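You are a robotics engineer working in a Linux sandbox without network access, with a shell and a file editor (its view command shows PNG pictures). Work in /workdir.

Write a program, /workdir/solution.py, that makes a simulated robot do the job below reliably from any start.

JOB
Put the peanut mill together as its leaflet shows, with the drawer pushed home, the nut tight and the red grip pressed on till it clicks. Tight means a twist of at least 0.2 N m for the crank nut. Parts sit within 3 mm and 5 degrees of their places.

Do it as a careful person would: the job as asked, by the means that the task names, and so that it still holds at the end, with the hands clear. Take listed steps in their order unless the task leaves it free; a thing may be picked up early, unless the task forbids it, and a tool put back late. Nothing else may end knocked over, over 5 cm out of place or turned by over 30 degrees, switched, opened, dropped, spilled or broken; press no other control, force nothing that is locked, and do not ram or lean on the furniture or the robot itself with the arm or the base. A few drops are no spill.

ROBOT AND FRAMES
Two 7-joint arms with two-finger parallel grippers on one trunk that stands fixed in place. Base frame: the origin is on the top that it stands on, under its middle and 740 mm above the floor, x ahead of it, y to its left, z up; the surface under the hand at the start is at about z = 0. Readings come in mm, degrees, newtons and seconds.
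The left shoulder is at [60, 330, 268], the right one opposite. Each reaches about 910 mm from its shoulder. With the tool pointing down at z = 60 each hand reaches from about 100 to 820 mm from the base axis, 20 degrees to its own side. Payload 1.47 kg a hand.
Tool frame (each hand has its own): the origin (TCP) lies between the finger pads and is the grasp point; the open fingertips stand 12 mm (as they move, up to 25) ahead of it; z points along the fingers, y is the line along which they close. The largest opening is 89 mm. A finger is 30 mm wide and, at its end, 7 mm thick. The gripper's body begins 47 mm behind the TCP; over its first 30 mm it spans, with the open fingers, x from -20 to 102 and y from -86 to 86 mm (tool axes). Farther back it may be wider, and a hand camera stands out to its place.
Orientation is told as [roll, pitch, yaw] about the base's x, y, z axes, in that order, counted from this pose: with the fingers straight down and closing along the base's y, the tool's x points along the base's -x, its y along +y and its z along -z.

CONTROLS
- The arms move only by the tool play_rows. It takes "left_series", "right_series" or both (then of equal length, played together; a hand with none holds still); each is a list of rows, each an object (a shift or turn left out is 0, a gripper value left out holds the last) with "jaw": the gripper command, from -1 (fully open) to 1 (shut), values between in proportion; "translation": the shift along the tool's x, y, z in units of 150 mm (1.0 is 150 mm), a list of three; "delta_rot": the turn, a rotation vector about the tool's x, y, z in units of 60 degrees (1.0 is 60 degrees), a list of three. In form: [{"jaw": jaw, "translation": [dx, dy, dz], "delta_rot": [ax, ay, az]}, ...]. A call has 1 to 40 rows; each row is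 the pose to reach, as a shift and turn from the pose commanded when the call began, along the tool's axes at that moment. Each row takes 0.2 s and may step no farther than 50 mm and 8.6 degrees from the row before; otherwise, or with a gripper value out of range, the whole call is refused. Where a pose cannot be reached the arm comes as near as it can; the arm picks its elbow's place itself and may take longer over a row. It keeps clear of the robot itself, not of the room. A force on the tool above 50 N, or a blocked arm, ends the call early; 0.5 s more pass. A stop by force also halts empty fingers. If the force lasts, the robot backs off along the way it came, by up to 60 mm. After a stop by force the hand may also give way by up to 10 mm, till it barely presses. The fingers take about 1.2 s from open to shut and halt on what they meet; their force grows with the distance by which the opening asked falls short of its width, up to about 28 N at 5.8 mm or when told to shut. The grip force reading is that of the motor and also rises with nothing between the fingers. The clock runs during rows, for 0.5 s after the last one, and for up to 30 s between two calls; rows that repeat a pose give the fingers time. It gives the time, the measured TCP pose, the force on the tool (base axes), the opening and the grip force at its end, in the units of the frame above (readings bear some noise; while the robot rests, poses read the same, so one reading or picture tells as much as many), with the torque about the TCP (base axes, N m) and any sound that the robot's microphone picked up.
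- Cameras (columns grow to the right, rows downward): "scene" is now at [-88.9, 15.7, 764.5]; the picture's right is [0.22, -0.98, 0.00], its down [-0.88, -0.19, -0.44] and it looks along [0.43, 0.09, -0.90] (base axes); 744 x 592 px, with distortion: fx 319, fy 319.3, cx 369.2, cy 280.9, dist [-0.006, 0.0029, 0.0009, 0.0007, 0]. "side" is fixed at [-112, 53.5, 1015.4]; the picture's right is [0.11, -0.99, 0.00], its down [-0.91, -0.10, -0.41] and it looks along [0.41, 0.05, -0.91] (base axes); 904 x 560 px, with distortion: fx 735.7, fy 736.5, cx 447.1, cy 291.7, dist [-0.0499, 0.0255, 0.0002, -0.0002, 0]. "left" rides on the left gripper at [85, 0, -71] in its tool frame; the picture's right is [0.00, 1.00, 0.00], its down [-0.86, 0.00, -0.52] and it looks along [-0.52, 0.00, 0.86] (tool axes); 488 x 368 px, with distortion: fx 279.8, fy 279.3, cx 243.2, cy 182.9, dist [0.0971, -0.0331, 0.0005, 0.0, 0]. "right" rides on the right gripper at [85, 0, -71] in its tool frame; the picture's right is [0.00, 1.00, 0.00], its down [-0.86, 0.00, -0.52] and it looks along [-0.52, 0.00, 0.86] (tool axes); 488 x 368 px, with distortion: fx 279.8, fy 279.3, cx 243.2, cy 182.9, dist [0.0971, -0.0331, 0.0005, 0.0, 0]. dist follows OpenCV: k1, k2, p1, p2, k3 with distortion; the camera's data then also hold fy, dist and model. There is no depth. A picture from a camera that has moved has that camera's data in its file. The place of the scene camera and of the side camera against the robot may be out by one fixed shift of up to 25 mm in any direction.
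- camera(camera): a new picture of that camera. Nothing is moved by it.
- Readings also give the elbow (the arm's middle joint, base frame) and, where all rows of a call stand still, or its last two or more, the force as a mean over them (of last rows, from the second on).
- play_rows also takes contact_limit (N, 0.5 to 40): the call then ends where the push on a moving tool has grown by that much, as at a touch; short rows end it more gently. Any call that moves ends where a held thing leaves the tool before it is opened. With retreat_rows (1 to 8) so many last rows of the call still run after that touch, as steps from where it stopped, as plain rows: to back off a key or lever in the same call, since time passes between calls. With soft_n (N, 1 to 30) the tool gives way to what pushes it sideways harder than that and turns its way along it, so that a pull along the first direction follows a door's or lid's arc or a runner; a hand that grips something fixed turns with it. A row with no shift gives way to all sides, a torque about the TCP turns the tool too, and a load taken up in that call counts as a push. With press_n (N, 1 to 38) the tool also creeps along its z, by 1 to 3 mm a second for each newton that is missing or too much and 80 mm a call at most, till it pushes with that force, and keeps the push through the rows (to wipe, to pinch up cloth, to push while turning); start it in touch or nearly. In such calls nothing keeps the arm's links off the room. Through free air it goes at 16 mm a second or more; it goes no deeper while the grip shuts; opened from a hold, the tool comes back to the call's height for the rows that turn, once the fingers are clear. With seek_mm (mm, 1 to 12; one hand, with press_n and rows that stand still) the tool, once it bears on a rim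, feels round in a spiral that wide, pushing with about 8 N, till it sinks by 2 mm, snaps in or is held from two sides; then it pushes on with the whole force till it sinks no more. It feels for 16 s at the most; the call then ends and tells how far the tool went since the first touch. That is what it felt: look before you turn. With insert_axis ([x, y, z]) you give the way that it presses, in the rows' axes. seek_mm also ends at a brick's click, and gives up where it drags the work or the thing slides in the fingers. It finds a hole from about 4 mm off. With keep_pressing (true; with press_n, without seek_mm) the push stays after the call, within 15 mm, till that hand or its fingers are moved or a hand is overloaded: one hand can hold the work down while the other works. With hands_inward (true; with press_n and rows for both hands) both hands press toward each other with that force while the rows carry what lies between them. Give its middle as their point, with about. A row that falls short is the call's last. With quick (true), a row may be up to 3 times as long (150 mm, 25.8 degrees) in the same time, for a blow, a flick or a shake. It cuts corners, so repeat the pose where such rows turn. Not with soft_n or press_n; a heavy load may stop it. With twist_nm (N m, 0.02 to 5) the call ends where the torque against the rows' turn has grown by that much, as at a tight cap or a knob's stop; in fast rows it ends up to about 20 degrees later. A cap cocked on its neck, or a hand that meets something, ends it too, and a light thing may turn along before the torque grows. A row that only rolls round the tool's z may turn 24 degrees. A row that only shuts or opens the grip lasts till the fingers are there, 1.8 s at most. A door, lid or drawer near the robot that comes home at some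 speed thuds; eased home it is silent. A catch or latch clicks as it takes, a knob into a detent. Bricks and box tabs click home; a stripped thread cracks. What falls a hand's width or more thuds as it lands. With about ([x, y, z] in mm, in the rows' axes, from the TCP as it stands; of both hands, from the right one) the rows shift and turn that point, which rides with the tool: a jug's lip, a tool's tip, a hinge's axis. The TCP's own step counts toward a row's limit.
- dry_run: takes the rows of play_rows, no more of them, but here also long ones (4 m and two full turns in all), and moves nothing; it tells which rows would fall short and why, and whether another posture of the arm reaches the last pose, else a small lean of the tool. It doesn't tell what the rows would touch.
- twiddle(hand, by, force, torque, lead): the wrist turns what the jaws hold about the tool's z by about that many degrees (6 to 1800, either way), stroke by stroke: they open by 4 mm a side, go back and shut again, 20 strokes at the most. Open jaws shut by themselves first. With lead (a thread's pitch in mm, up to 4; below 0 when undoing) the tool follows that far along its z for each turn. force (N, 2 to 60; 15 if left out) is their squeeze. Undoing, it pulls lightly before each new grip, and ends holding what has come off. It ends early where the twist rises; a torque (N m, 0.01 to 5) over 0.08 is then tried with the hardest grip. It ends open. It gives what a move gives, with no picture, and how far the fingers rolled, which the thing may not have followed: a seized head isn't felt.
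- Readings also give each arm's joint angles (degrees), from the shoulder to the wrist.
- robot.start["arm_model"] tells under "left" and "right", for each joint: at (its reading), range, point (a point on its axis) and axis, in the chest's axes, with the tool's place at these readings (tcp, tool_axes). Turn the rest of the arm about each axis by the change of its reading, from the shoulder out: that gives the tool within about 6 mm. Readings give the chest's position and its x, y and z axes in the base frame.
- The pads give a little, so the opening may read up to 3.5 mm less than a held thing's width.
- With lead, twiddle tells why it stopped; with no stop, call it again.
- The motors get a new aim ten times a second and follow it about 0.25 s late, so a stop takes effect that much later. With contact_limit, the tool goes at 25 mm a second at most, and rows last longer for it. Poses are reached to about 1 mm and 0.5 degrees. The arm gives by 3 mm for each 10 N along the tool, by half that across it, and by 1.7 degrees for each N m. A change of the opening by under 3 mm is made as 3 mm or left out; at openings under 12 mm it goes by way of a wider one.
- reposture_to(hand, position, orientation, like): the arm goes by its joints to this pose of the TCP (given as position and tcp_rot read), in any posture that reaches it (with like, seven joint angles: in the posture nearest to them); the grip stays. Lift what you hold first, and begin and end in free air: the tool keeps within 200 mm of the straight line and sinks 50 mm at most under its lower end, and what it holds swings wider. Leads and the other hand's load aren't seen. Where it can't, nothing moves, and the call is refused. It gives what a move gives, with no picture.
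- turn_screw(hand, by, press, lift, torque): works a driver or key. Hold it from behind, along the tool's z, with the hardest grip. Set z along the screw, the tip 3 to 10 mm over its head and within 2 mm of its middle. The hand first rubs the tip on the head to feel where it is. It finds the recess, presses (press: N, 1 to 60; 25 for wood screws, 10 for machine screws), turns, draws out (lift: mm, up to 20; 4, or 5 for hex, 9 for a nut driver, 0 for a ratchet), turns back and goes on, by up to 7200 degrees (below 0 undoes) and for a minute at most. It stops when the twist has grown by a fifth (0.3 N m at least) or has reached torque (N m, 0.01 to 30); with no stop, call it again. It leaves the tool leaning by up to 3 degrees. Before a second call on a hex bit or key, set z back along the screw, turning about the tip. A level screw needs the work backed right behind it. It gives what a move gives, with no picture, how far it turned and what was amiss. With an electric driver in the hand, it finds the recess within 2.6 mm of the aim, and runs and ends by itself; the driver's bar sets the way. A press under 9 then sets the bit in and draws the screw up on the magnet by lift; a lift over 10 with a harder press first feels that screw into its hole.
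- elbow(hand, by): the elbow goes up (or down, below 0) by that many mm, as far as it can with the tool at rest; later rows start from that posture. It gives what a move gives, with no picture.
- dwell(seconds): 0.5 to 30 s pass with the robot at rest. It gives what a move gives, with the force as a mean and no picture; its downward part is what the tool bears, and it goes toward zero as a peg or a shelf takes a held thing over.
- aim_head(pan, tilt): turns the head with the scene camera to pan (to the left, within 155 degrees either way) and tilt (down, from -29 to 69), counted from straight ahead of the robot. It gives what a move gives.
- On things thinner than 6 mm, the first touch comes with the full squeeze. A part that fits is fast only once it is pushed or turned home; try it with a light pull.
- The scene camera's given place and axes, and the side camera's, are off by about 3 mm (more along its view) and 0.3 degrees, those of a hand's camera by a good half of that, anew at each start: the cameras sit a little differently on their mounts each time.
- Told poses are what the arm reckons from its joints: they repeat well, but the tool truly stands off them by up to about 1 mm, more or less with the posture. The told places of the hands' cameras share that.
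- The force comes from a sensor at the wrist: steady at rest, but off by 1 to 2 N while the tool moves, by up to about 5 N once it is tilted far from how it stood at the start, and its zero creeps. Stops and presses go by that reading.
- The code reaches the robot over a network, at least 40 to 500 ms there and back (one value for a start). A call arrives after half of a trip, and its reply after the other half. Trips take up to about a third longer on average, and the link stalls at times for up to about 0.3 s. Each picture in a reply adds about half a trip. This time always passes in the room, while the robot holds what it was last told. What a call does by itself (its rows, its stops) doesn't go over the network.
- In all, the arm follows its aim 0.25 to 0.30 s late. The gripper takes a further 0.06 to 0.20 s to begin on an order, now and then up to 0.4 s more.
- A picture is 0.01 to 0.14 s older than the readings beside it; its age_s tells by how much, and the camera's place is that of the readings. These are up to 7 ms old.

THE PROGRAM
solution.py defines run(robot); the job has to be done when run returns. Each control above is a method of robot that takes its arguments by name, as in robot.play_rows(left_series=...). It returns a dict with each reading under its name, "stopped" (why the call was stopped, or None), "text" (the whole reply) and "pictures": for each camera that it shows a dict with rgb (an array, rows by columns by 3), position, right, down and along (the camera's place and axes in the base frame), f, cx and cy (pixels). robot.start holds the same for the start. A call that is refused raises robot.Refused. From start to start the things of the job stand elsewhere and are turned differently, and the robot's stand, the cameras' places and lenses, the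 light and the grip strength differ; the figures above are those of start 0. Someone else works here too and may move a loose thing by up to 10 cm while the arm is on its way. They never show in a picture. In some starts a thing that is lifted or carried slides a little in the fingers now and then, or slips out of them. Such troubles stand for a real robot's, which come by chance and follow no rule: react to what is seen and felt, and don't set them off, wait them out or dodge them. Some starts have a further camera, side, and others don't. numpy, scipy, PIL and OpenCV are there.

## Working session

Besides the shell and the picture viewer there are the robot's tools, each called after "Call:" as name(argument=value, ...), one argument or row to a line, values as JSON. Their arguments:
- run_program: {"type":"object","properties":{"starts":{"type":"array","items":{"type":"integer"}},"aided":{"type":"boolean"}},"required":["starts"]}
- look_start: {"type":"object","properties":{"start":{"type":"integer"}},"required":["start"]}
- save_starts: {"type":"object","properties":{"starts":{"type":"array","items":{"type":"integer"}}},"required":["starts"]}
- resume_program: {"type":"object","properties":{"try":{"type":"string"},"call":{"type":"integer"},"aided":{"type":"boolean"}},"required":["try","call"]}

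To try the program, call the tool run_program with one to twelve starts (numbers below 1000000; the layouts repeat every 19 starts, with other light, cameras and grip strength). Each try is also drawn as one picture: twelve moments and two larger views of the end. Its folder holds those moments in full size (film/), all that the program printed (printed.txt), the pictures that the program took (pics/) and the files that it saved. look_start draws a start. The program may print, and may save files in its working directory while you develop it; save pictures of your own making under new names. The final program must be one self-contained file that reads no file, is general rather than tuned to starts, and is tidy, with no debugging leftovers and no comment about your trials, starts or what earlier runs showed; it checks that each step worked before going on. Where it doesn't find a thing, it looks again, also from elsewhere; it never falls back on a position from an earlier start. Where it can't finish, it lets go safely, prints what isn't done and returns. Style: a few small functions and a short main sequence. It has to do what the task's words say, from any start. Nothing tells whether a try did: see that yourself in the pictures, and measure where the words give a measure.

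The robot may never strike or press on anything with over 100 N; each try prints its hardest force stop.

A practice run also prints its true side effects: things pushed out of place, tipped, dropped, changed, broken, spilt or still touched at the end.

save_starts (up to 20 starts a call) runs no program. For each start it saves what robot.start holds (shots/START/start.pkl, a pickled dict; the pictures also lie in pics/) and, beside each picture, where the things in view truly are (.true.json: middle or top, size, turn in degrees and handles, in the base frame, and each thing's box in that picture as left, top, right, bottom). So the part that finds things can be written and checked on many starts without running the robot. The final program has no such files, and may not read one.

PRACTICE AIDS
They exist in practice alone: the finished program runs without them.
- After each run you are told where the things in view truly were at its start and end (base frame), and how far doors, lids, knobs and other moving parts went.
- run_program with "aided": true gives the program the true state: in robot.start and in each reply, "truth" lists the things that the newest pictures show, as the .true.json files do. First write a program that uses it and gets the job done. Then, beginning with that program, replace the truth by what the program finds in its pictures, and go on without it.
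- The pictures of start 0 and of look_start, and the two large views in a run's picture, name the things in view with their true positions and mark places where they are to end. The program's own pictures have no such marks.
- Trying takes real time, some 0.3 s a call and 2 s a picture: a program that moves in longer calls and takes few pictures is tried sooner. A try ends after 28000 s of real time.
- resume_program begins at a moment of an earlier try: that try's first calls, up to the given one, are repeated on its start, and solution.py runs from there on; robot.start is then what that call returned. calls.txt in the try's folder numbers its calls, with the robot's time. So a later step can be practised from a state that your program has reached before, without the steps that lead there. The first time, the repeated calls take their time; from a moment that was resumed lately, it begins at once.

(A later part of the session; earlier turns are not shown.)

```bash
cd /workdir && cat src/c_vis.py src/d_arm.py
```

```text
# ---------------------------------------------------------------- seeing

class View:
    """A picture, its camera and its colour gradients."""

    def __init__(self, picture, lens=EYE):
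        self.rgb = picture["rgb"]
        self.told = shift(*picture["position"])
        self.told[:3, :3] = Rotation.from_matrix(np.array([picture[k] for k in ("right", "down", "along")]).T).as_matrix()
        self.T = self.told @ lens
        self.f = np.array([picture["f"], picture.get("fy", picture["f"])])
        self.centre, self.dist = np.array([picture["cx"], picture["cy"]]), picture.get("dist", np.zeros(5))
        self.size = np.array(self.rgb.shape[1::-1])
        image = self.rgb.astype(np.float32)
        sharp, level = cv2.GaussianBlur(image, (0, 0), 0.7), cv2.GaussianBlur(image, (0, 0), 5) + 25
        self.slopes = [cv2.Scharr(sharp, -1, *d, scale=1 / 32) / level for d in ((1, 0), (0, 1))]
        self.shade = np.full(image.shape[:2], 1e4, np.float32)

    def project(self, points):
        local = (points - self.T[:3, 3]) @ self.T[:3, :3]
        x, y = (local[..., k] / np.maximum(local[..., 2], 1) for k in (0, 1))
        k1, k2, p1, p2, k3 = self.dist
        r2 = np.minimum(x * x + y * y, 2.2)
        g = 1 + r2 * (k1 + r2 * (k2 + r2 * k3))
        return np.stack([x * g + 2 * p1 * x * y + p2 * (r2 + 2 * x * x),
                         y * g + 2 * p2 * x * y + p1 * (r2 + 2 * y * y)], -1) * self.f + self.centre

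    def depth(self, points):
        return (points - self.T[:3, 3]) @ self.T[:3, 2]

    def block(self, balls):
        """Notes where balls (x, y, z, radius) are in the way."""
        balls = balls[self.depth(balls[:, :3]) > balls[:, 3] + 10]
        balls = balls[np.argsort(-self.depth(balls[:, :3]))]
        for pixel, depth, radius in zip(self.project(balls[:, :3]), self.depth(balls[:, :3]), balls[:, 3]):
            cv2.circle(self.shade, [int(c) for c in pixel.round()], int(self.f[0] * radius / depth * 1.15 + 2), depth, -1)

    def shows(self, points):
        pixels, depth = self.project(points), self.depth(points)
        u, v = np.moveaxis(np.clip(pixels, 0, self.size - 1).astype(int), -1, 0)
        return ((pixels > 3) & (pixels < self.size - 4)).all(-1) & (depth > 20) & (depth < self.shade[v, u])

    def outline(self, points, ways):
        """Pixels of edge points, their normals in the picture and the edge's length there per mm."""
        pixels = self.project(points)
        along = self.project(points + ways) - pixels
        return pixels, unit(along)[:, ::-1] * (1, -1), norm(along)

    def crossings(self, pixels, normals, reach):
        """The edges met along each normal: their distances and weights."""
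        t = np.arange(-reach, reach + 0.1, 0.5)
        at = (pixels[:, None] + normals[:, None] * t[:, None]).astype(np.float32)
        gx, gy = (cv2.remap(g, at, None, cv2.INTER_CUBIC) for g in self.slopes)
        nx, ny = normals.T[..., None, None]
        across, along = norm(gx * nx + gy * ny), norm(gy * nx - gx * ny)[:, 1:-1]
        a, b, c = across[:, :-2], across[:, 1:-1], across[:, 2:]
        peak = (b > a) & (b >= c)
        weight = peak * b * b / (b * b + 0.05 ** 2) * np.exp(-(2 * along / (b + 1e-6)) ** 2)
        return t[1:-1] + peak * 0.25 * (a - c) / np.minimum(a - 2 * b + c, -1e-9), weight

    def edge_maps(self, spread, known):
        """For 8 directions, how clearly an edge passes near each pixel; and which pixels are still unexplained."""
        gx, gy = self.slopes
        a, b = (gx * gx - gy * gy).sum(-1), 2 * (gx * gy).sum(-1)
        energy, angle = np.hypot(a, b), np.degrees(np.arctan2(b, a)) / 2
        disc = cv2.getStructuringElement(cv2.MORPH_ELLIPSE, (2 * spread + 1,) * 2)
        strength = energy / (energy + 0.035 ** 2)
        maps = np.array([cv2.dilate(strength * np.exp(-(wrap(angle - 22.5 * k, 180) / 22) ** 2), disc) for k in range(8)])
        usable = (self.shade > 5e3).astype(np.uint8)
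        for shape, T in known:
            if (self.depth(apply(T, shape.hull)) > 20).all():
                cv2.fillConvexPoly(usable, cv2.convexHull(self.project(apply(T, shape.points)).astype(np.int32)), 0)
        usable[[0, -1]] = usable[:, [0, -1]] = 0
        usable = cv2.erode(usable, disc)
        return ((maps - 0.6 * maps.mean(0)) * usable).astype(np.float32), usable


def fit(shape, T, views, doubt=(3, 3, 3, 5, 5, 5), blur=3.0, axes=EYE, others=()):
    """Fits a shape's edges to the views, from the pose T on.

    doubt tells how far off T may be along and about the axes, blur how far off its edges may look (mm).
    Returns the pose, the share of its edges that were found, and how many edge points were in view.
    """
    frame = shift(*apply(T, shape.middle)) @ turn(*turn_of(axes))
    start, stiffness, x = T, 1 / np.array(doubt, float) ** 2, np.zeros(6)
    for k, sigma in enumerate(np.geomspace(blur, 0.3, 8)):
        if k in (0, 4):
            sights = [(v, *visible_edges(shape, T, v, others)) for v in views]
            sights = [s for s in sights if len(s[1]) > 3]
        H, g, found, count = np.diag(stiffness), -stiffness * x, 0, 0
        for view, points, ways in sights:
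            points = apply(T, points)
            pixels, normals, length = view.outline(points, ways @ T[:3, :3].T)
            scale = view.f[0] / view.depth(points).mean()
            wide = max(0.7, sigma * scale)
            t, weight = view.crossings(pixels, normals, int(2.5 * wide) + 2)
            weight *= np.exp(-0.5 * (t / wide) ** 2)
            miss, weight = (weight * t).sum(1) / (weight.sum(1) + 1e-9), weight.sum(1)
            weight, size = weight / (weight + 0.3), np.minimum(length, 2)
            pull = np.stack([((view.project(points + a) - pixels) * normals).sum(1) for a in frame[:3, :3].T], 1)
            J = np.c_[pull, np.radians(np.cross(apply(inv(frame), points) - x[:3], pull))]
            H, g = H + J.T @ (J * (weight * size)[:, None]) / 4, g + J.T @ (weight * size * miss) / 4
            found, count = found + (weight * size).sum(), count + size.sum()
        x += np.linalg.solve(H, g)
        T = frame @ shift(*x[:3]) @ turn(*x[3:]) @ inv(frame) @ start
    return T, found / (count + 1e-9), count


def visible_edges(shape, T, view, others):
    if not view.shows(apply(T, shape.hull)).any():
        return (), ()
    eye = view.T[:3, 3]
    points, ways = shape.edges(apply(inv(T), eye))
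    seen = view.shows(apply(T, points))
    for other, at in others:
        if norm(apply(at, other.middle) - apply(T, shape.middle)) < other.radius + shape.radius + 60:
            seen[seen] = ~other.hides(apply(inv(at) @ T, points[seen]), apply(inv(at), eye), 0)
    return points[seen], ways[seen]


def sweep(shape, rest, yaws, tiles, grid, views, maps):
    """Scores the shape, resting as given, at each yaw and at each grid point of each tile."""
    scores = np.zeros((len(tiles), len(yaws), len(grid)))
    for i, tile in enumerate(tiles):
        poses = [flat(*tile, yaw) @ rest for yaw in yaws]
        total, count, full = np.zeros((3, len(yaws), len(grid)))
        for view, (strength, usable) in zip(views, maps):
            if (np.abs(view.project(apply(poses[0], shape.hull)) - view.size / 2) > view.size / 2).any(1).all():
                continue
            drawn = [(T, *shape.sketch(apply(inv(T), view.T[:3, 3]))) for T in poses]
            points, ways = np.vstack([apply(T, p) for T, p, _ in drawn]), np.vstack([w @ T[:3, :3].T for T, _, w in drawn])
            pixels, normals, _ = view.outline(points, ways)
            slide = np.stack([view.project(points + a) - pixels for a in EYE[:2, :3]], 2).astype(np.float32)
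            at = pixels.astype(np.float32)[..., None] + slide @ grid.T + 0.5
            u, v = (np.clip(at[:, k], 0, view.size[k] - 1).astype(np.int32) for k in (0, 1))
            cell = v * view.size[0] + u
            kind = np.round(heading(normals.T) / 22.5).astype(np.int32) % 8 * usable.size
            starts = np.cumsum([0] + [len(p) for _, p, _ in drawn[:-1]])
            total += np.add.reduceat(strength.take(cell + kind[:, None]), starts)
            count += np.add.reduceat(usable.take(cell), starts, dtype=np.int32)
            full = np.maximum(full, len(points) / len(yaws))
        scores[i] = total / (count + 0.7 * full + 1)
    return scores


# ---------------------------------------------------------------- arms

CAMERA = np.array([85.0, 0.0, -71.0])
CAMERA_LOOKS = np.array([-0.516, 0.0, 0.857])
WIDEST = 88.8
PALM = np.array([(0, y, -73, 27) for y in (-27, 0, 27)] + [(0, y, -108, 35) for y in (-20, 20)]
                + [(x, y, -56, 10) for x in (-15, 15) for y in (-42, -20, 0, 20, 42)]
                + [(0, 0, -145, 44), (-42, 0, -96, 22), (89, 0, -79, 21), (60, 0, -100, 11)], float)
# Balls round the arm's links: link, place from the shoulder with all joints at zero, radius.
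LINKS = np.array([(0, 0, 0, z, 62) for z in (-230, -160, -90)] + [(1, 0, y, 0, 55) for y in (-35, 35)]
                 + [(1, 0, 0, z, 62) for z in (70, 140)] + [(2, 15, 0, 220, 60)]
                 + [(3, 52, y, 293, 52) for y in (-35, 35)] + [(3, -15, 0, z, 55) for z in (340, 400, 460)]
                 + [(4, -25, 0, z, 58) for z in (520, 580)] + [(4, -25, y, 635, 45) for y in (-35, 35)]
                 + [(5, -100, 0, z, 42) for z in (635, 685)], float)
POST = np.array([(0, 0, 40, 62), (5, 0, 110, 62)] + [(-50 - z / 9, 0, z, 48) for z in range(150, 850, 60)], float)


# The outline of the open fingers, as the hand's camera sees it.
FINGERS = Shape(Lines([np.array(ends) * (1, side, 1) for side in (1, -1) for ends in (
    ((-11, 44.4, 10.3), (10, 44.4, 10.3)), ((-14.6, 44.4, -13), (-14.55, 44.4, 7.5)),
    ((13.7, 47.5, 11.55), (13.7, 49.8, 11.55)), ((13.7, 52.8, -1), (13.7, 52.8, 9.5)))]))


def fingertip(width):
    """How far the fingertips stand ahead of the TCP at this opening."""
    return np.sqrt(55 ** 2 - (width / 2 - 8.9) ** 2) - 30


def hand_balls(width):
    """Balls (x, y, z, radius) that fill the gripper, in the tool's frame."""
    finger = np.array([(x, 3.5, -z, 3.5) for x in (-11.8, -6, 0, 6, 11.8) for z in (3.3, 10, 17, 24, 31, 38)]
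                      + [(x, 7.5, -z, 7) for x in (-3, 3) for z in (15, 25, 35)]
                      + [(-6, 14, -47, 10), (6, 14, -47, 10), (0, 26, -59, 10), (0, 34, -70, 10), (0, 33, -84, 10)])
    finger += 0, width / 2, fingertip(width), 0
    return np.vstack([finger, finger * (1, -1, 1, 1), PALM])


def ball_gap(a, b):
    return (norm(a[:, :, None, :3] - b[..., None, :, :3]) - a[:, :, None, 3] - b[..., None, :, 3]).min((1, 2))


class Arm:
    def __init__(self, cell, side):
        self.cell, self.side, self.held = cell, side, None
        start = cell.robot.start
        model = start["arm_model"][side]
        self.read(start)
        self.zero, self.range = np.array(model["at"]), np.array(model["range"])
        self.point, self.axis = np.array(model["point"]) + start["chest position"], unit(np.array(model["axis"]))
        self.cross = np.array([np.cross(EYE[:3, :3], a) for a in self.axis])
        self.tool = inv(self.frames(self.q)[0, 6]) @ self.T
        self.link = LINKS[:, 0].astype(int)
        upright = inv(self.frames(np.zeros(7))[0, self.link])
        self.link_balls = (upright @ np.c_[LINKS[:, 1:4] + self.point[0], np.ones(len(LINKS))][..., None])
        self.lens = EYE

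    def read(self, reply):
        self.T = shift(*reply[self.side + "_position"])
        self.T[:3, :3] = Rotation.from_euler("xyz", reply[self.side + "_tcp_rot"], degrees=True).as_matrix()
        self.T = self.T @ DOWN
        self.q, self.force = (np.array(reply[self.side + k], float) for k in ("_joint angles", "_wrist_force"))
        self.width = reply[self.side + "_gripper_width"]

    # Kinematics, for many postures at once.

    def frames(self, q):
        a = np.radians(np.atleast_2d(q) - self.zero)[..., None, None]
        G = np.tile(EYE, a.shape[:2] + (1, 1))
        G[..., :3, :3] += np.sin(a) * self.cross + (1 - np.cos(a)) * (self.cross @ self.cross)
        G[..., :3, 3] = self.point - (G[..., :3, :3] @ self.point[..., None])[..., 0]
        for j in range(1, 7):
            G[:, j] = G[:, j - 1] @ G[:, j]
        return G

    def tool_at(self, q):
        return self.frames(q)[:, 6] @ self.tool

    def solve(self, goals, q, rounds=14):
        """Postures near q for the tool poses, and which of them reach their pose."""
        q, stiff = np.array(q, float), np.array([1, 1, 0.3, 1, 1, 1, 1])
        for _ in range(rounds):
            G = self.frames(q)
            T = G[:, 6] @ self.tool
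            axis = (G[..., :3, :3] @ self.axis[..., None])[..., 0]
            point = (G[..., :3, :3] @ self.point[..., None])[..., 0] + G[..., :3, 3]
            J = np.concatenate([np.cross(axis, T[:, None, :3, 3] - point), 250 * axis], 2) * stiff[:, None]
            spin = turn_of(goals[:, :3, :3] @ T[:, :3, :3].transpose(0, 2, 1))
            miss = np.c_[goals[:, :3, 3] - T[:, :3, 3], 250 * np.radians(spin)]
            step = np.degrees(J @ np.linalg.solve(J.transpose(0, 2, 1) @ J + 60 * np.eye(6), miss[..., None]))[..., 0]
            q += stiff * step / np.maximum(1, np.abs(step).max(1, keepdims=True) / 30)
            q[:, :6] = np.clip(q[:, :6], self.range[:6, 0] + 3, self.range[:6, 1] - 3)
        return q, norm(miss) < 1

    def postures(self, goals, swivel=0):
        """Postures for the tool poses with the elbow up, or swung aside."""
        out = goals[:, :2, 3] - 220 * goals[:, :2, 2] - self.point[0, :2]
        q = np.tile([0.0, 0, swivel, 125, 0, 55, 0], (len(goals), 1))
        q[:, 0] = heading(out.T) * np.sign(self.axis[0, 2]) - swivel
        q[:, 6] = np.sign(self.axis[6] @ self.tool[:3, 2]) * turn_of(inv(self.tool_at(q)) @ goals)[:, 2]
        q, reached = self.solve(goals, q, 24)
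        q[:, 6] = wrap(q[:, 6])
        return q, reached & (np.abs(q[:, 6]) < 170)

    def balls(self, q, width):
        G, hand = self.frames(q), hand_balls(width)
        links = (G[:, self.link] @ self.link_balls)[..., 0]
        links[..., 3] = LINKS[:, 4]
        tool = G[:, 6] @ self.tool
        fingers = np.c_[hand[:, :3], np.ones(len(hand))] @ tool.transpose(0, 2, 1)
        fingers[..., 3] = hand[:, 3]
        return links, fingers, tool

    def body_gap(self, q, other=True):
        """The clearance between this arm and the rest of the robot."""
        links, hand, _ = self.balls(q, 50)
        hand = hand[:, np.r_[0, 4, 39, 41, 45, 80, -len(PALM):0]]
        moving = np.concatenate([links[:, 7:], hand], 1)
        gap = np.minimum(ball_gap(moving, POST), ball_gap(moving[:, 6:], links[:, :7]) + 12)
        mate = self.cell.mate(self)
        theirs = np.concatenate(mate.balls(mate.q, mate.width)[:2], 1)[0]
        theirs = theirs[theirs[:, 3] > 8] if other else theirs[:5]
        return np.minimum(gap, ball_gap(np.concatenate([links[:, 5:7], moving], 1), theirs))

    def gap(self, q, width=None, skip=(), load=None):
        """The clearance of the arm, and of its load (name, pose in the tool's frame), from everything else."""
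        links, hand, tool = self.balls(q, self.width if width is None else width)
        balls = [links[:, 5:], hand]
        if load:
            points = apply(load[1], SHAPES[load[0]].hull)
            balls.append(np.c_[points, np.ones(len(points))] @ tool.transpose(0, 2, 1))
            skip = (*skip, load[0])
        return np.minimum(self.cell.gap(np.concatenate(balls, 1), skip), self.body_gap(q))

    def calibrate(self, picture):
        """Finds from the open fingers how far the camera sits from its told place."""
        view = View(picture)
        starts = [shift(*view.T[:3, :3] @ (x, y, z)) @ self.T for x in (-2, 2) for y in (-1.5, 1.5) for z in (-6, 0, 6)]
        seen = max((fit(FINGERS, T, [view], (4, 4, 6, 0.01, 0.01, 0.01), 2.5, view.T) for T in starts), key=lambda f: f[1])[0]
        self.lens = shift(*(self.T - seen)[:3, 3] @ view.T[:3, :3])

    # Moves.

    def call(self, control, **arguments):
        reply = getattr(self.cell.robot, control)(**arguments)
        for arm in self.cell.arms:
            arm.read(reply)
        return reply

    def rows(self, goal, step=30, turning=8):
        move = inv(self.T) @ goal
        way, spin = move[:3, 3], turn_of(move)
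        n = int(min(40, np.ceil(max(norm(way) / step, norm(spin) / turning, 1))))
        return [{"translation": list(way * k / n / 150), "delta_rot": list(spin * k / n / 60)} for k in range(1, n + 1)]

    def play(self, rows, **options):
        return self.call("play_rows", **{self.side + "_series": rows}, **options)

    def line(self, goal, step=30, turning=8, **options):
        return self.play(self.rows(goal, step, turning), **options)

    def jaws(self, width):
        return self.play([{"jaw": float(np.clip(1 - 2 * width / WIDEST, -1, 1))}])

    def free(self, a, b, margin):
        """Whether the straight way between two postures keeps the margin, as far as its ends do."""
        share = np.linspace(0, 1, 3 + int(np.abs((b - a) * (1, 1, 1, 1, 0.6, 0.6, 0.25)).max() / 1.2))[:, None]
        q = a + (b - a) * share
        gap, place = self.gap(q, load=self.held), self.tool_at(q)[:, :3, 3]
        ends = [gap[k] - 2 + 0.08 * norm(place - place[k]) for k in (0, -1)]
        return (gap > np.minimum(margin, np.minimum(*ends))).all()

    def route(self, goal, margin, attempt):
        """The shortest free chain of postures to the goal."""
        ends = np.array([self.q, goal])
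        rng, tools = np.random.default_rng(attempt), self.tool_at(ends)
        seeds = ends[0] + (ends[1] - ends[0]) * np.repeat([0, 0.33, 0.67, 1], 4)[:, None]
        lifted = self.tool_at(seeds)
        lifted[:, 2, 3] = np.minimum(tools[:, 2, 3].min() + np.tile([40, 80, 130, 190], 4), 270)
        vias, reached = self.solve(lifted, seeds)
        spread = seeds[rng.integers(16, size=40 * attempt)] + rng.normal(0, 18, (40 * attempt, 7))
        vias = np.vstack([vias[reached], np.clip(spread, self.range[:, 0] + 5, self.range[:, 1] - 5)])
        nodes = np.vstack([ends, vias[self.gap(vias, load=self.held) > margin] if len(vias) else vias])
        cost, checked = 25 + norm((nodes[:, None] - nodes) * (1, 1, 1, 1, 0.7, 0.7, 0.4)), set()
        for _ in range(80):
            length, before = dijkstra(cost, indices=0, return_predecessors=True)
            if not np.isfinite(length[1]):
                break
            path = [1]
            while path[0]:
                path.insert(0, before[path[0]])
            for a, b in zip(path, path[1:]):
                if (a, b) not in checked and not self.free(nodes[a], nodes[b], margin):
                    cost[a, b] = cost[b, a] = 0
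                    break
                checked.add((a, b))
            else:
                return nodes[path]
        return None

    def reposture(self, q):
        T = self.tool_at(q)[0] @ DOWN
        angles = Rotation.from_matrix(T[:3, :3]).as_euler("xyz", degrees=True)
        reply = self.call("reposture_to", hand=self.side, position=list(T[:3, 3]), orientation=list(angles), like=list(q))
        if reply["stopped"]:
            raise Trouble("the arm met something on its way")

    def travel(self, goal, margin=22):
        """Goes to a posture round whatever is in the way; False if there is no way."""
        for attempt in range(3):
            path = self.route(goal, margin - 4 * attempt, attempt)
            try:
                for a, b in zip(path, path[1:]) if path is not None else ():
                    n = int(np.ceil(np.abs((b - a) / (60, 60, 90, 60, 90, 80, 360)).max() + 1e-6))
                    for k in range(1, n + 1):
                        self.reposture(a + (b - a) * k / n)
            except self.cell.robot.Refused:
                continue
            if path is not None:
                return True
        return False

    def park(self):
        q = np.array([-25 if self.side == "left" else -45, -20, 0, 145, 0, 55, np.clip(self.q[6], -120, 120)])
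        if np.abs(q - self.q)[:6].max() > 8 and not self.travel(q):
            raise Trouble("the %s arm can't get out of the way" % self.side)


def facing(target, distance, yaw, pitch, roll=0):
    """The tool pose from which the hand's camera has the target in the middle; at pitch 31 it looks straight down."""
    T = turn(z=yaw) @ turn(y=pitch) @ turn(x=roll) @ DOWN
    return shift(*(target - apply(T, CAMERA + CAMERA_LOOKS * distance))) @ T
```

```bash
cd /workdir && cat src/e_cell.py src/f_find.py dev/build.sh dev/truth.py dev/dbg.py dev/base.py dev/t6.py dev/x_survey.py
```

```text
# ---------------------------------------------------------------- the workplace

def outside(*beyond):
    """The distance from a box, given how far beyond each of its faces a point lies."""
    return norm(np.maximum(np.stack(beyond, -1), 0)) + np.minimum(np.max(beyond, 0), 0)


class Cell:
    """The robot and where things are believed to be."""

    def __init__(self, robot):
        self.robot, self.poses, self.board = robot, {}, flat(330, 20, 0)
        self.arms = [Arm(self, side) for side in ("left", "right")]

    def mate(self, arm):
        return self.arms[arm is self.arms[0]]

    def gap(self, balls, skip=()):
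        """The clearance of sets of balls from the table, board, leaflet, walls, shelves, screens and parts."""
        points, radius = balls[..., :3], balls[..., 3]
        x, _, z = np.moveaxis(points, -1, 0)
        bx, by, _ = np.moveaxis(apply(inv(self.board), points), -1, 0)
        floor = [] if "floor" in skip else [z, outside(np.abs(bx) - 170, np.abs(by) - 380, z - BOARD_TOP)]
        gap = np.min([*floor, outside((174 + 0.5 * z - bx) * 0.89, np.abs(by) - 290, z - 270), 365 - bx, 760 - by,
                      outside(-bx, 590 - z), outside(520 - by, 590 - z), outside(x + 200, z - 370)], 0)
        for name, T in self.poses.items():
            shape = SHAPES[name]
            near = norm(points - apply(T, shape.middle)) - radius < shape.radius + 30
            if name not in skip and near.any():
                gap[near] = np.minimum(gap[near], shape.gap(apply(inv(T), points[near])))
        return (gap - radius).min(1)

    def look(self, arm):
        view = View(self.robot.camera(camera=arm.side)["pictures"][arm.side], arm.lens)
        view.block(np.vstack([balls[0] for a in self.arms for balls in a.balls(a.q, a.width)[:2]]))
        return view

    def others(self, name):
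        held = [(a.held[0], a.T @ a.held[1]) for a in self.arms if a.held]
        return [(SHAPES[n], T) for n, T in {**self.poses, **dict(held)}.items() if n != name]


# ---------------------------------------------------------------- finding things

TILE = 42
GRID = np.array(list(itertools.product(np.arange(-19.5, 20, 3), repeat=2)), np.float32)


def guesses(name, rest, places, views, maps, count):
    """The best few poses of a thing that rests in the given way near one of the places."""
    shape = SHAPES[name]
    spins = 1 if name in ROUND and abs(rest[2, 2]) > 0.99 else max(16, int(shape.radius * 0.8))
    yaws = np.linspace(-4, 4, 9) if name == "board" else np.arange(spins) * 360 / spins
    scores = sweep(shape, rest, yaws, places, GRID, views, maps)
    found = []
    for k in np.argsort(-scores, None)[:400]:
        tile, yaw, cell = np.unravel_index(k, scores.shape)
        T = flat(*places[tile] + (*GRID[cell], 0), yaws[yaw]) @ rest
        if all(np.abs(apply(T, shape.hull) - apply(other, shape.hull)).max() > 14 for _, other in found):
            found.append((scores.flat[k], T))
        if len(found) == count:
            break
    return found
#!/bin/bash
# usage: build.sh extra files...
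cd /workdir; cat src/*.py "$@" > solution.py

TRUE_NAMES = {'peanut mill body':'body','meal drawer':'drawer','grinding ring':'ring','grinding spindle':'spindle','mill hopper':'hopper','spindle guide':'guide','mill crank':'crank','crank nut':'nut','crank grip':'grip','peanut mill board':'board'}
CENTRE = dict(body=(0,0,38),drawer=(0,0,21.5),ring=(0,0,11),spindle=(0,0,56.5),hopper=(0,0,28),guide=(0,0,10.2),crank=(34.5,0,12),nut=(0,0,7),grip=(0,0,18),board=(0,0,11.6))
def truth_poses(things):
    out={}
    for t in things:
        n=TRUE_NAMES.get(t['name'])
        if n:
            T=flat(*t['centre'],t['yaw']+(90 if n=='board' else 0))@turn(y=t['tilt'])@shift(*-np.array(CENTRE[n]))
            if not t['tilt'] and abs(T[2,3]-12)<1: T[2,3]=12
            if n=='board': T[2,3]=0
            out[n]=T
    return out

import pickle,time,os
np.set_printoptions(precision=2,suppress=True,linewidth=170)
NPIC=[0]
def overlay(v,items,tag):
    im=cv2.resize(v.rgb[:,:,::-1],None,fx=2,fy=2,interpolation=cv2.INTER_CUBIC); im=(255*(im/255.)**0.7).astype(np.uint8)
    for k,(sh,T) in enumerate(items):
        P,D=visible_edges(sh,T,v,[x for j,x in enumerate(items) if j!=k])
        if len(P):
            for p in v.project(apply(T,P))*2+.5: cv2.circle(im,(int(round(p[0]*8)),int(round(p[1]*8))),7,[(0,255,0),(255,0,255),(0,255,255)][k%3],-1,cv2.LINE_AA,3)
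    cv2.putText(im,tag,(5,25),0,.8,(0,0,255),2)
    cv2.imwrite('o%03d_%s.jpg'%(NPIC[0],tag.replace(' ','_')),im); NPIC[0]+=1
def say(tag,arm,r):
    print('%-14s t=%.0f p=%s F=%s M=%s w=%.1f gf=%.0f %s %s'%(tag,r['clock'],arm.T[:3,3].round(1),arm.force.round(1),np.array(r[arm.side+'_moment']).round(2),arm.width,r[arm.side+'_grasp_force'],(r['stopped'] or '')[:70],{k:v for k,v in r.items() if k not in STD and v and 'mean force' not in k and 'joints allow' not in k and 'stopped in' not in k}or''))
STD={'clock','stopped','text','pictures','truth','chest position','chest axes','head pan, tilt','arm_model'}|{s+k for s in('left','right') for k in('_position','_tcp_rot','_wrist_force','_moment','_gripper_width','_grasp_force','_joint angles','_elbow')}
def pose(T): return '%s tilt %.1f yaw %.1f'%(T[:3,3].round(2),tilt_of(T),heading(T[:3,0]))

def restore(robot,path):
    cell=Cell(robot); cell.poses,cell.board,st=pickle.load(open(path,'rb'))
    for a,(l,h) in zip(cell.arms,st): a.lens,a.held=l,h
    return cell
import sys,pickle,glob,time
exec(''.join(open(f).read() for f in sorted(glob.glob('/workdir/src/*.py'))))
exec(open('/workdir/dev/truth.py').read())
np.set_printoptions(precision=2,suppress=True,linewidth=170)
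RUNS=(0,2,3,4,5,8,12,13,14,15,16,17)
def overlay(v,sh,T,size=380,color=(0,255,0)):
    P,D=sh.edges(apply(inv(T),v.T[:3,3])); uv=v.project(apply(T,P)); c=(uv.min(0)+uv.max(0))/2
    half=max((uv.max(0)-uv.min(0)).max()/2+6,20); S=size/(2*half)
    M=np.array([[S,0,-(c[0]-half)*S],[0,S,-(c[1]-half)*S]])
    im=cv2.warpAffine(v.rgb[:,:,::-1],M,(size,size),flags=cv2.INTER_CUBIC); im=(255*(im/255.)**0.7).astype(np.uint8)
    for p in uv@M[:,:2].T+M[:,2]: cv2.circle(im,(int(round(p[0]*8)),int(round(p[1]*8))),7,color,-1,cv2.LINE_AA,3)
    return im
def sheet(ims,cols,name='/workdir/v/m.png'):
    ims=list(ims)
    while len(ims)%cols: ims.append(ims[0]*0)
    cv2.imwrite(name,np.vstack([np.hstack(ims[k:k+cols]) for k in range(0,len(ims),cols)]))
from base import *
class Rb: pass
def load(i):
    st,shots=pickle.load(open(f'/workdir/runs/008_start{i}/shots.pkl','rb')); rb=Rb(); rb.start=st; c=Cell(rb)
    for a in c.arms: a.calibrate(st['pictures'][a.side])
    V=[]
    for side,pic,T,qs in shots:
        v=View(pic,c.arms[side=='right'].lens); v.block(np.vstack([b[0] for a,(q,w) in zip(c.arms,qs) for b in a.balls(q,w)[:2]])); V.append(v)
    TP=truth_poses(st['truth'])
    for f in glob.glob(f'/workdir/shots/{i}/pics/*.true.json'):
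        import json; TP={**truth_poses(json.load(open(f))['things']),**TP}
    return c,V,TP
if __name__=='__main__':
  for i in map(int,sys.argv[1:]):
    c,V,TP=load(i); t=time.time()
    maps=[v.edge_maps(3,[]) for v in V]
    places=np.array([(x,y,0) for x in np.arange(290,400,TILE) for y in np.arange(-80,150,TILE)])
    g=guesses('board',EYE,places,V,maps,3); r=[fit(SHAPES['board'],T,V,(8,8,.1,.01,.01,1),4) for s,T in g]
    print(i,'board',[(round(s,2),round(x[1],2),(x[0]-TP['board'])[:2,3].round(1)) for (s,T),x in zip(g,r)],round(time.time()-t,1))
    known=[]
    for n in ('body','hopper','guide','drawer','ring','crank','spindle','nut','grip'):
        t=time.time(); maps=[v.edge_maps(2,known) for v in V]
        places=np.array([(x,y,12) for x in np.arange(110,560,TILE) for y in np.arange(-420,520,TILE)])
        out=[]
        for st in STANCES[n][:2 if n in('spindle','grip') else 1]:
            for s,T in guesses(n,resting(n,st),places,V,maps,4):
                T,sh,cn=fit(SHAPES[n],T,V,(4,4,1,.5,.5,5),3,others=known)
                out.append((round(s,2),round(sh,2),round(cn),round(norm(apply(T,CENTRE[n])-apply(TP[n],CENTRE[n])),1),round(wrap(heading(T[:,0])-heading(TP[n][:,0]))),T))
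        print('  ',n,round(tilt_of(TP[n])),round(time.time()-t,1),*[tuple(map(float,o[:5])) for o in out]); known.append((SHAPES[n],TP[n] if tilt_of(TP[n])<1 else min(out,key=lambda o:o[3])[5]))
import pickle,time
def run(robot):
    cell=Cell(robot); L,R=cell.arms; shots=[]; cell.board=flat(330,20,0)
    for a in cell.arms: a.line(shift(-20,0,235-a.T[2,3])@a.T)
    for arm,s in ((L,1),(R,-1)):
        for x,y,yaw in ((290,100,0),(290,330,20),(420,330,170),(420,100,180)):
            c=[facing(np.array([x+dx,s*y,12]),d,s*(yaw+dy),p) for d in (320,290) for dx in (0,30) for dy in(0,25) for p in (18,28)]
            q,ok=arm.postures(np.array(c)); g=arm.gap(q); ok&=g>15
            if not ok.any():
                cell.mate(arm).park(); q,ok=arm.postures(np.array(c)); ok&=arm.gap(q)>15
            if not ok.any(): print('no view',x,y,g.round()); continue
            i=np.argmax(ok)
            if not arm.travel(q[i]):
                cell.mate(arm).park()
                if not arm.travel(q[i]): print('no way',x,y); continue
            r=robot.camera(camera=arm.side)
            shots.append((arm.side,r['pictures'][arm.side],arm.T,[(a.q,a.width) for a in cell.arms]))
            print(i,end=' ')
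    pickle.dump((robot.start,shots),open('shots.pkl','wb'))
```

```bash
cd /workdir && cat dev/x1.py dev/x2.py dev/mont.py dev/p.sh; ls runs | tail -20; ls runs/014_start9; cat runs/014_start9/solution.py 2>/dev/null | tail -40
```

```text
def grasp(point, yaw, width, depth, pitch=0):
    return shift(*point) @ turn(z=yaw) @ turn(y=pitch) @ DOWN @ shift(z=depth - fingertip(width))
Y=range(0,360,30)
GR=dict(drawer=(55,[grasp((0,-14,25),y,55,12) for y in (90,)]),ring=(52,[grasp((0,0,17),y,52,5) for y in Y]),
 spindle=(12,[grasp((0,0,82),y,12,12) for y in Y]),hopper=(3,[turn(z=y)@grasp((0,48,52),0,3,4) for y in Y]),
 guide=(23,[grasp((0,0,16),y,23,4.5) for y in Y]),crank=(22,[grasp((0,0,7),y,22,4.5) for y in (0,180)]),
 nut=(27,[grasp((0,0,9),y,27,4.5) for y in Y]),grip=(28,[grasp((0,0,26.7),y,28,8) for y in Y]))
def best(cell,arms,goals,width,skip,load=None,back=60):
    out=[]
    for arm in arms:
        q,ok=arm.postures(np.array(goals)); q2,ok2=arm.solve(np.array(goals)@shift(z=-back),q)
        g=np.minimum(arm.gap(q,width,(*skip,'floor')),arm.gap(q2,width,(*skip,'floor')))
        for i in range(len(goals)):
            if ok[i] and ok2[i]: out.append((min(g[i],15)-np.abs(q2[i]-arm.q)[:6].sum()/60-abs(q2[i,6])/40,g[i],arm,i,q2[i]))
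    return max(out,key=lambda o:o[0])
def pick(cell,name,arm):
    w,Gs=GR[name]; op=min(w+26,WIDEST)
    _,g,arm,i,q=best(cell,[arm],[cell.poses[name]@G for G in Gs],op,(name,)); G=Gs[i]
    print('pick',name,arm.side,i,g.round(1))
    assert arm.travel(q)
    v=cell.look(arm); T0=cell.poses[name]
    T,s,n=fit(SHAPES[name],T0,[v],(4,4,.7,.3,.3,.01 if name in ROUND else 4),3,others=cell.others(name)); cell.poses[name]=T
    print(' refit',pose(T),'d',(T-T0)[:3,3],round(s,2),round(n)); overlay(v,[(SHAPES[name],T)],'pre '+name)
    arm.jaws(op); arm.line(T@G@shift(z=-30)); say('down',arm,arm.line(T@G,10,contact_limit=8)); print(' miss',(inv(arm.T)@T@G)[:3,3])
    H=inv(arm.T)@T
    say('shut',arm,arm.jaws(0)); H=shift(y=(inv(G)-H)[1,3])@H
    del cell.poses[name]; arm.held=(name,H)
    say('lift',arm,arm.line(shift(z=50)@arm.T,10)); inhand(cell,arm,cell.look(arm))
def inhand(cell,arm,v):
    name,H=arm.held
    T,s,n=fit(SHAPES[name],arm.T@H,[v],(2,.5,.7,2,2,.01 if name in ROUND else 2),2,arm.T); H2=inv(arm.T)@T
    print(' inhand',(H2-H)[:3,3],turn_of(H2@inv(H)),round(s,2),round(n)); arm.held=(name,H2); overlay(v,[(SHAPES[name],T)],'held '+name)
def target(cell,arm,name,v):
    T0=cell.poses[name]
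    T,s,n=fit(SHAPES[name],T0,[v],(2,2,.7,.2,.2,.01 if name in ROUND else 1),2,others=cell.others(name)); cell.poses[name]=T
    print(' target',name,pose(T),'d',(T-T0)[:3,3],round(s,2),round(n)); overlay(v,[(SHAPES[name],T),(SHAPES[arm.held[0]],arm.T@arm.held[1])] if arm.held else [(SHAPES[name],T)],'target '+name)
def check(cell,arm,names):
    r=cell.robot.camera(camera='scene'); TP=truth_poses(r['truth']); 
    f=lambda T:'(%.0f %.0f %.1f t%.0f y%.0f)'%(*T[:3,3],tilt_of(T),heading(T[:3,0]))
    print(' TRUE',*[n+f(inv(TP['body'])@TP[n] if n!='body' and 'body' in TP else TP[n]) for n in names if n in TP])
def begin(robot):
    cell=Cell(robot); TP=truth_poses(robot.start['truth']); cell.board=TP.pop('board'); cell.poses=TP
    for a in cell.arms: a.calibrate(robot.start['pictures'][a.side])
    for a in cell.arms: a.line(shift(-20,0,235-a.T[2,3])@a.T)
    return cell
def drawer(cell,arm):
    cell.mate(arm).park(); pick(cell,'drawer',arm)
    at=lambda y,z=0: cell.poses['body']@shift(0,y,10.3+z)@inv(arm.held[1])
    q,ok=arm.postures(np.array([at(-122,12)])); assert ok[0] and arm.travel(q[0])
    v=cell.look(arm); inhand(cell,arm,v); target(cell,arm,'body',v)
    say('low',arm,arm.line(at(-114,1.5),10)); print(' miss',(inv(arm.T)@at(-114,1.5))[:3,3]); v=cell.look(arm); target(cell,arm,'body',v)
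    say('in',arm,arm.line(at(-57,1.5),5,contact_limit=5)); say('open',arm,arm.jaws(75)); arm.held=None
    cell.poses['drawer']=cell.poses['body']@shift(0,-57,10.3)
    arm.line(shift(z=70)@arm.T); v=cell.look(arm); target(cell,arm,'body',v); target(cell,arm,'drawer',v)
    P=lambda y,z: cell.poses['body']@shift(0,y-57-14.5,z+25)@turn(z=90)@DOWN
    arm.jaws(5); arm.line(P(-70,70)); arm.line(P(-70,23))
    for y in (-45,-35,-25,-20,-18,-16):
        r=arm.line(P(y,23),3,contact_limit=8); say('push%d'%y,arm,r); print((inv(cell.poses['body'])@arm.T)[1,3]+71.5)
        if r['stopped']: break
    arm.line(P(-40,23)); arm.line(P(-40,100)); arm.jaws(90); cell.poses['drawer']=cell.poses['body']@shift(0,-19,10.3)
    v=cell.look(arm); target(cell,arm,'body',v); target(cell,arm,'drawer',v); check(cell,arm,['body','drawer'])
def mount(cell,arm,name,on,z,entry,yaws=Y,press=6):
    cell.mate(arm).park(); pick(cell,name,arm)
    B=cell.poses['body']
    def at(h): 
        T=cell.poses[on]; p=apply(T,(0,0,apply(inv(T),apply(B,(0,0,entry)))[2]))
        return flat(p[0],p[1],B[2,3]+h,yaw)@inv(arm.held[1])
    goals=[]
    for yaw in yaws: goals.append(at(entry-15))
    _,g,_,i,q=best(cell,[arm],goals,arm.width+10,(on,),back=40); yaw=yaws[i]; print('place',i,g)
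    assert arm.travel(q)
    v=cell.look(arm); inhand(cell,arm,v); target(cell,arm,on,v)
    arm.line(at(entry+4),10); print(' miss',(inv(arm.T)@at(entry+4))[:3,3]); v=cell.look(arm); inhand(cell,arm,v); target(cell,arm,on,v)
    r=arm.line(at(z-5),3,contact_limit=4); say('down',arm,r); h=lambda:(arm.T@arm.held[1])[2,3]-B[2,3]; print(' height',h(),'miss',(inv(arm.T)@at(h()))[:3,3])
    if h()>z+2.5:
        r=arm.play([{}]*4,press_n=press,seek_mm=4); say('seek',arm,r); print(' height',h(),r['text'][:300])
    cell.poses[name]=arm.T@arm.held[1]; say('open',arm,arm.jaws(arm.width+16)); arm.held=None
    arm.line(shift(z=55)@arm.T,15); arm.jaws(90); v=cell.look(arm); target(cell,arm,name,v); check(cell,arm,['body',name])
def save(cell,tag):
    cell.arms[0].call('dwell',seconds=.5); pickle.dump((cell.poses,cell.board,[(a.lens,a.held) for a in cell.arms]),open('state_%s.pkl'%tag,'wb')); print('SAVED',tag)
def run(robot):
    cell=begin(robot); L,R=cell.arms
    drawer(cell,L); save(cell,'drawer')
    mount(cell,R,'ring','body',66,76); save(cell,'ring')
    mount(cell,R,'spindle','body',57,88); save(cell,'spindle')
    mount(cell,L,'hopper','ring',76,170); save(cell,'hopper')
    mount(cell,L,'guide','spindle',125,163); save(cell,'guide')

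def run(robot):
    cell=restore(robot,'/workdir/runs/014_start9/state_touch.pkl'); L,R=cell.arms; arm=R
    N=['spindle','crank','nut']; check(cell,R,N); z=R.T[2,3]
    roll=lambda d,step:[{'delta_rot':[0,0,d*k/n/60]} for n in [int(np.ceil(abs(d)/step))] for k in range(1,n+1)]
    say('first',R,R.play(roll(90,15),press_n=4)); check(cell,R,N); done=90
    for k in range(12):
        R.jaws(37)
        R.play(roll(-150-R.q[6] ,24))
        R.line(flat(360,0,z-done/360+1,heading(R.T[:3,0])+180)@DOWN); R.jaws(0); q0=R.q[6]
        R.play([{}]*3,press_n=12)
        r=R.play(roll(300,20),press_n=12,twist_nm=.1); say('stroke',R,r); done+=R.q[6]-q0; print(done,L.force); check(cell,R,N)
        if r['stopped']: break
    R.jaws(37); R.line(flat(360,0,z-done/360,heading(R.T[:3,0])+180)@DOWN)
    r=arm.call('twiddle',hand=arm.side,by=360,lead=1,torque=.33); say('twiddle',arm,r); check(cell,R,N)
    R.line(shift(z=45)@R.T); check(cell,R,N); R.jaws(90); R.held=None; save(cell,'nut')
import sys
from PIL import Image
out,cols,scale=sys.argv[1],int(sys.argv[2]),float(sys.argv[3])
ims=[Image.open(f).convert('RGB') for f in sys.argv[4:]]
ims=[i.resize((int(i.width*scale),int(i.height*scale)),Image.LANCZOS) for i in ims]
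w=max(i.width for i in ims);h=max(i.height for i in ims)
W=Image.new('RGB',(w*cols,h*((len(ims)+cols-1)//cols)))
for k,i in enumerate(ims): W.paste(i,((k%cols)*w,(k//cols)*h))
W.save(out)
#!/bin/bash
d=$(ls -dt /workdir/runs/*/ | head -1); echo $d; cut -c1-${1:-250} $d/printed.txt
008_start12
008_start13
008_start14
008_start15
008_start16
008_start17
008_start2
008_start3
008_start4
008_start5
008_start8
009_start9
010_start9
011_start9
012_start9
013_start9
014_start9
015_start9
016_start9
017_start9
calls.txt
film
film.png
o000_pre_crank.jpg
o001_held_crank.jpg
o002_held_crank.jpg
o003_target_guide.jpg
o004_pre_nut.jpg
o005_held_nut.jpg
o006_helper.jpg
o007_held_nut.jpg
o008_target_guide.jpg
o009_side_hover.jpg
o010_side_end.jpg
o011_end.jpg
pics
printed.txt
solution.py
state_nut.pkl
state_touch.pkl
    mount(cell,R,'ring','body',66,76); save(cell,'ring')
    mount(cell,R,'spindle','body',57,88); save(cell,'spindle')
    mount(cell,L,'hopper','ring',76,170); save(cell,'hopper')
    mount(cell,L,'guide','spindle',125,163); save(cell,'guide')

def run(robot):
    cell=restore(robot,'/workdir/runs/010_start9/state_guide.pkl'); L,R=cell.arms; arm=R
    L.park(); GR['crank']=(22,GR['crank'][1][:1]); pick(cell,'crank',R)
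    B=cell.poses['body']
    def at(h,yaw):
        p=apply(cell.poses['guide'],(0,0,30)); return flat(p[0],p[1],B[2,3]+h,yaw)@inv(arm.held[1])
    yaw=135; q,ok=arm.postures(np.array([at(200,yaw)])); print(q,ok)
    assert arm.travel(q[0])
    v=cell.look(arm); inhand(cell,arm,v); target(cell,arm,'guide',v)
    h=lambda:(arm.T@arm.held[1])[2,3]-B[2,3]
    arm.line(at(174,yaw),10)
    say('down',arm,arm.line(at(142,yaw),3,contact_limit=3)); print(h()); check(cell,arm,['spindle','crank','guide'])
    if h()>152:
        r=arm.play([{'delta_rot':[0,0,2.5*j/60]} for j in range(1,27)],press_n=2); say('turn',arm,r); print(h()); check(cell,arm,['spindle','crank'])
        say('down',arm,arm.line(shift(z=-12)@arm.T,3,contact_limit=5)); print(h())
    arm.line(at(h(),90),5,5); check(cell,arm,['spindle','crank'])
    cell.poses['crank']=arm.T@arm.held[1]; say('open',arm,arm.jaws(arm.width+16)); arm.held=None
    arm.line(shift(z=55)@arm.T,15); arm.jaws(90); check(cell,arm,['body','crank','spindle','guide'])
    pick(cell,'nut',R)
    G=flat(*cell.poses['guide'][:2,3],12+139.5,90)@shift(58+fingertip(14))@turn(y=90)@DOWN@turn(z=0)
    q,ok=L.postures(np.array([G@shift(z=-50)])); assert ok[0] and L.travel(q[0])
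    v=cell.look(L); overlay(v,[(SHAPES[n],cell.poses[n]) for n in ('crank','guide','spindle')],'helper')
    L.jaws(30); say('hin',L,L.line(G,5,contact_limit=4)); say('hjaw',L,L.jaws(18))
    yaws=list(range(0,360,30))
    _,g,_,i,q=best(cell,[arm],[at(165,y) for y in yaws],30,('spindle','crank'),back=40); yaw=yaws[i]; print('yaw',yaw,g)
    assert arm.travel(q)
    v=cell.look(arm); inhand(cell,arm,v); target(cell,arm,'guide',v)
    arm.line(at(176,yaw),10); overlay(cell.look(L),[],'side hover')
    say('down',arm,arm.line(at(155,yaw),2,contact_limit=3)); print(h()); check(cell,arm,['spindle','crank','nut']); save(cell,'touch')
    for k in range(9):
        r=arm.call('twiddle',hand=arm.side,by=360,lead=1,torque=.3); say('twiddle',arm,r); print(h(),L.force,turn_of(arm.T@inv(at(0,yaw)))); check(cell,arm,['spindle','crank','nut'])
        if r['fingers rolled']<350 or r['stopped']: print(r['text'][-600:]); break
        arm.line(at(h(),yaw))
    arm.held=None; overlay(cell.look(L),[],'side end')
    arm.line(shift(z=45)@arm.T,15); arm.jaws(90); v=cell.look(arm); overlay(v,[],'end'); save(cell,'nut')
```

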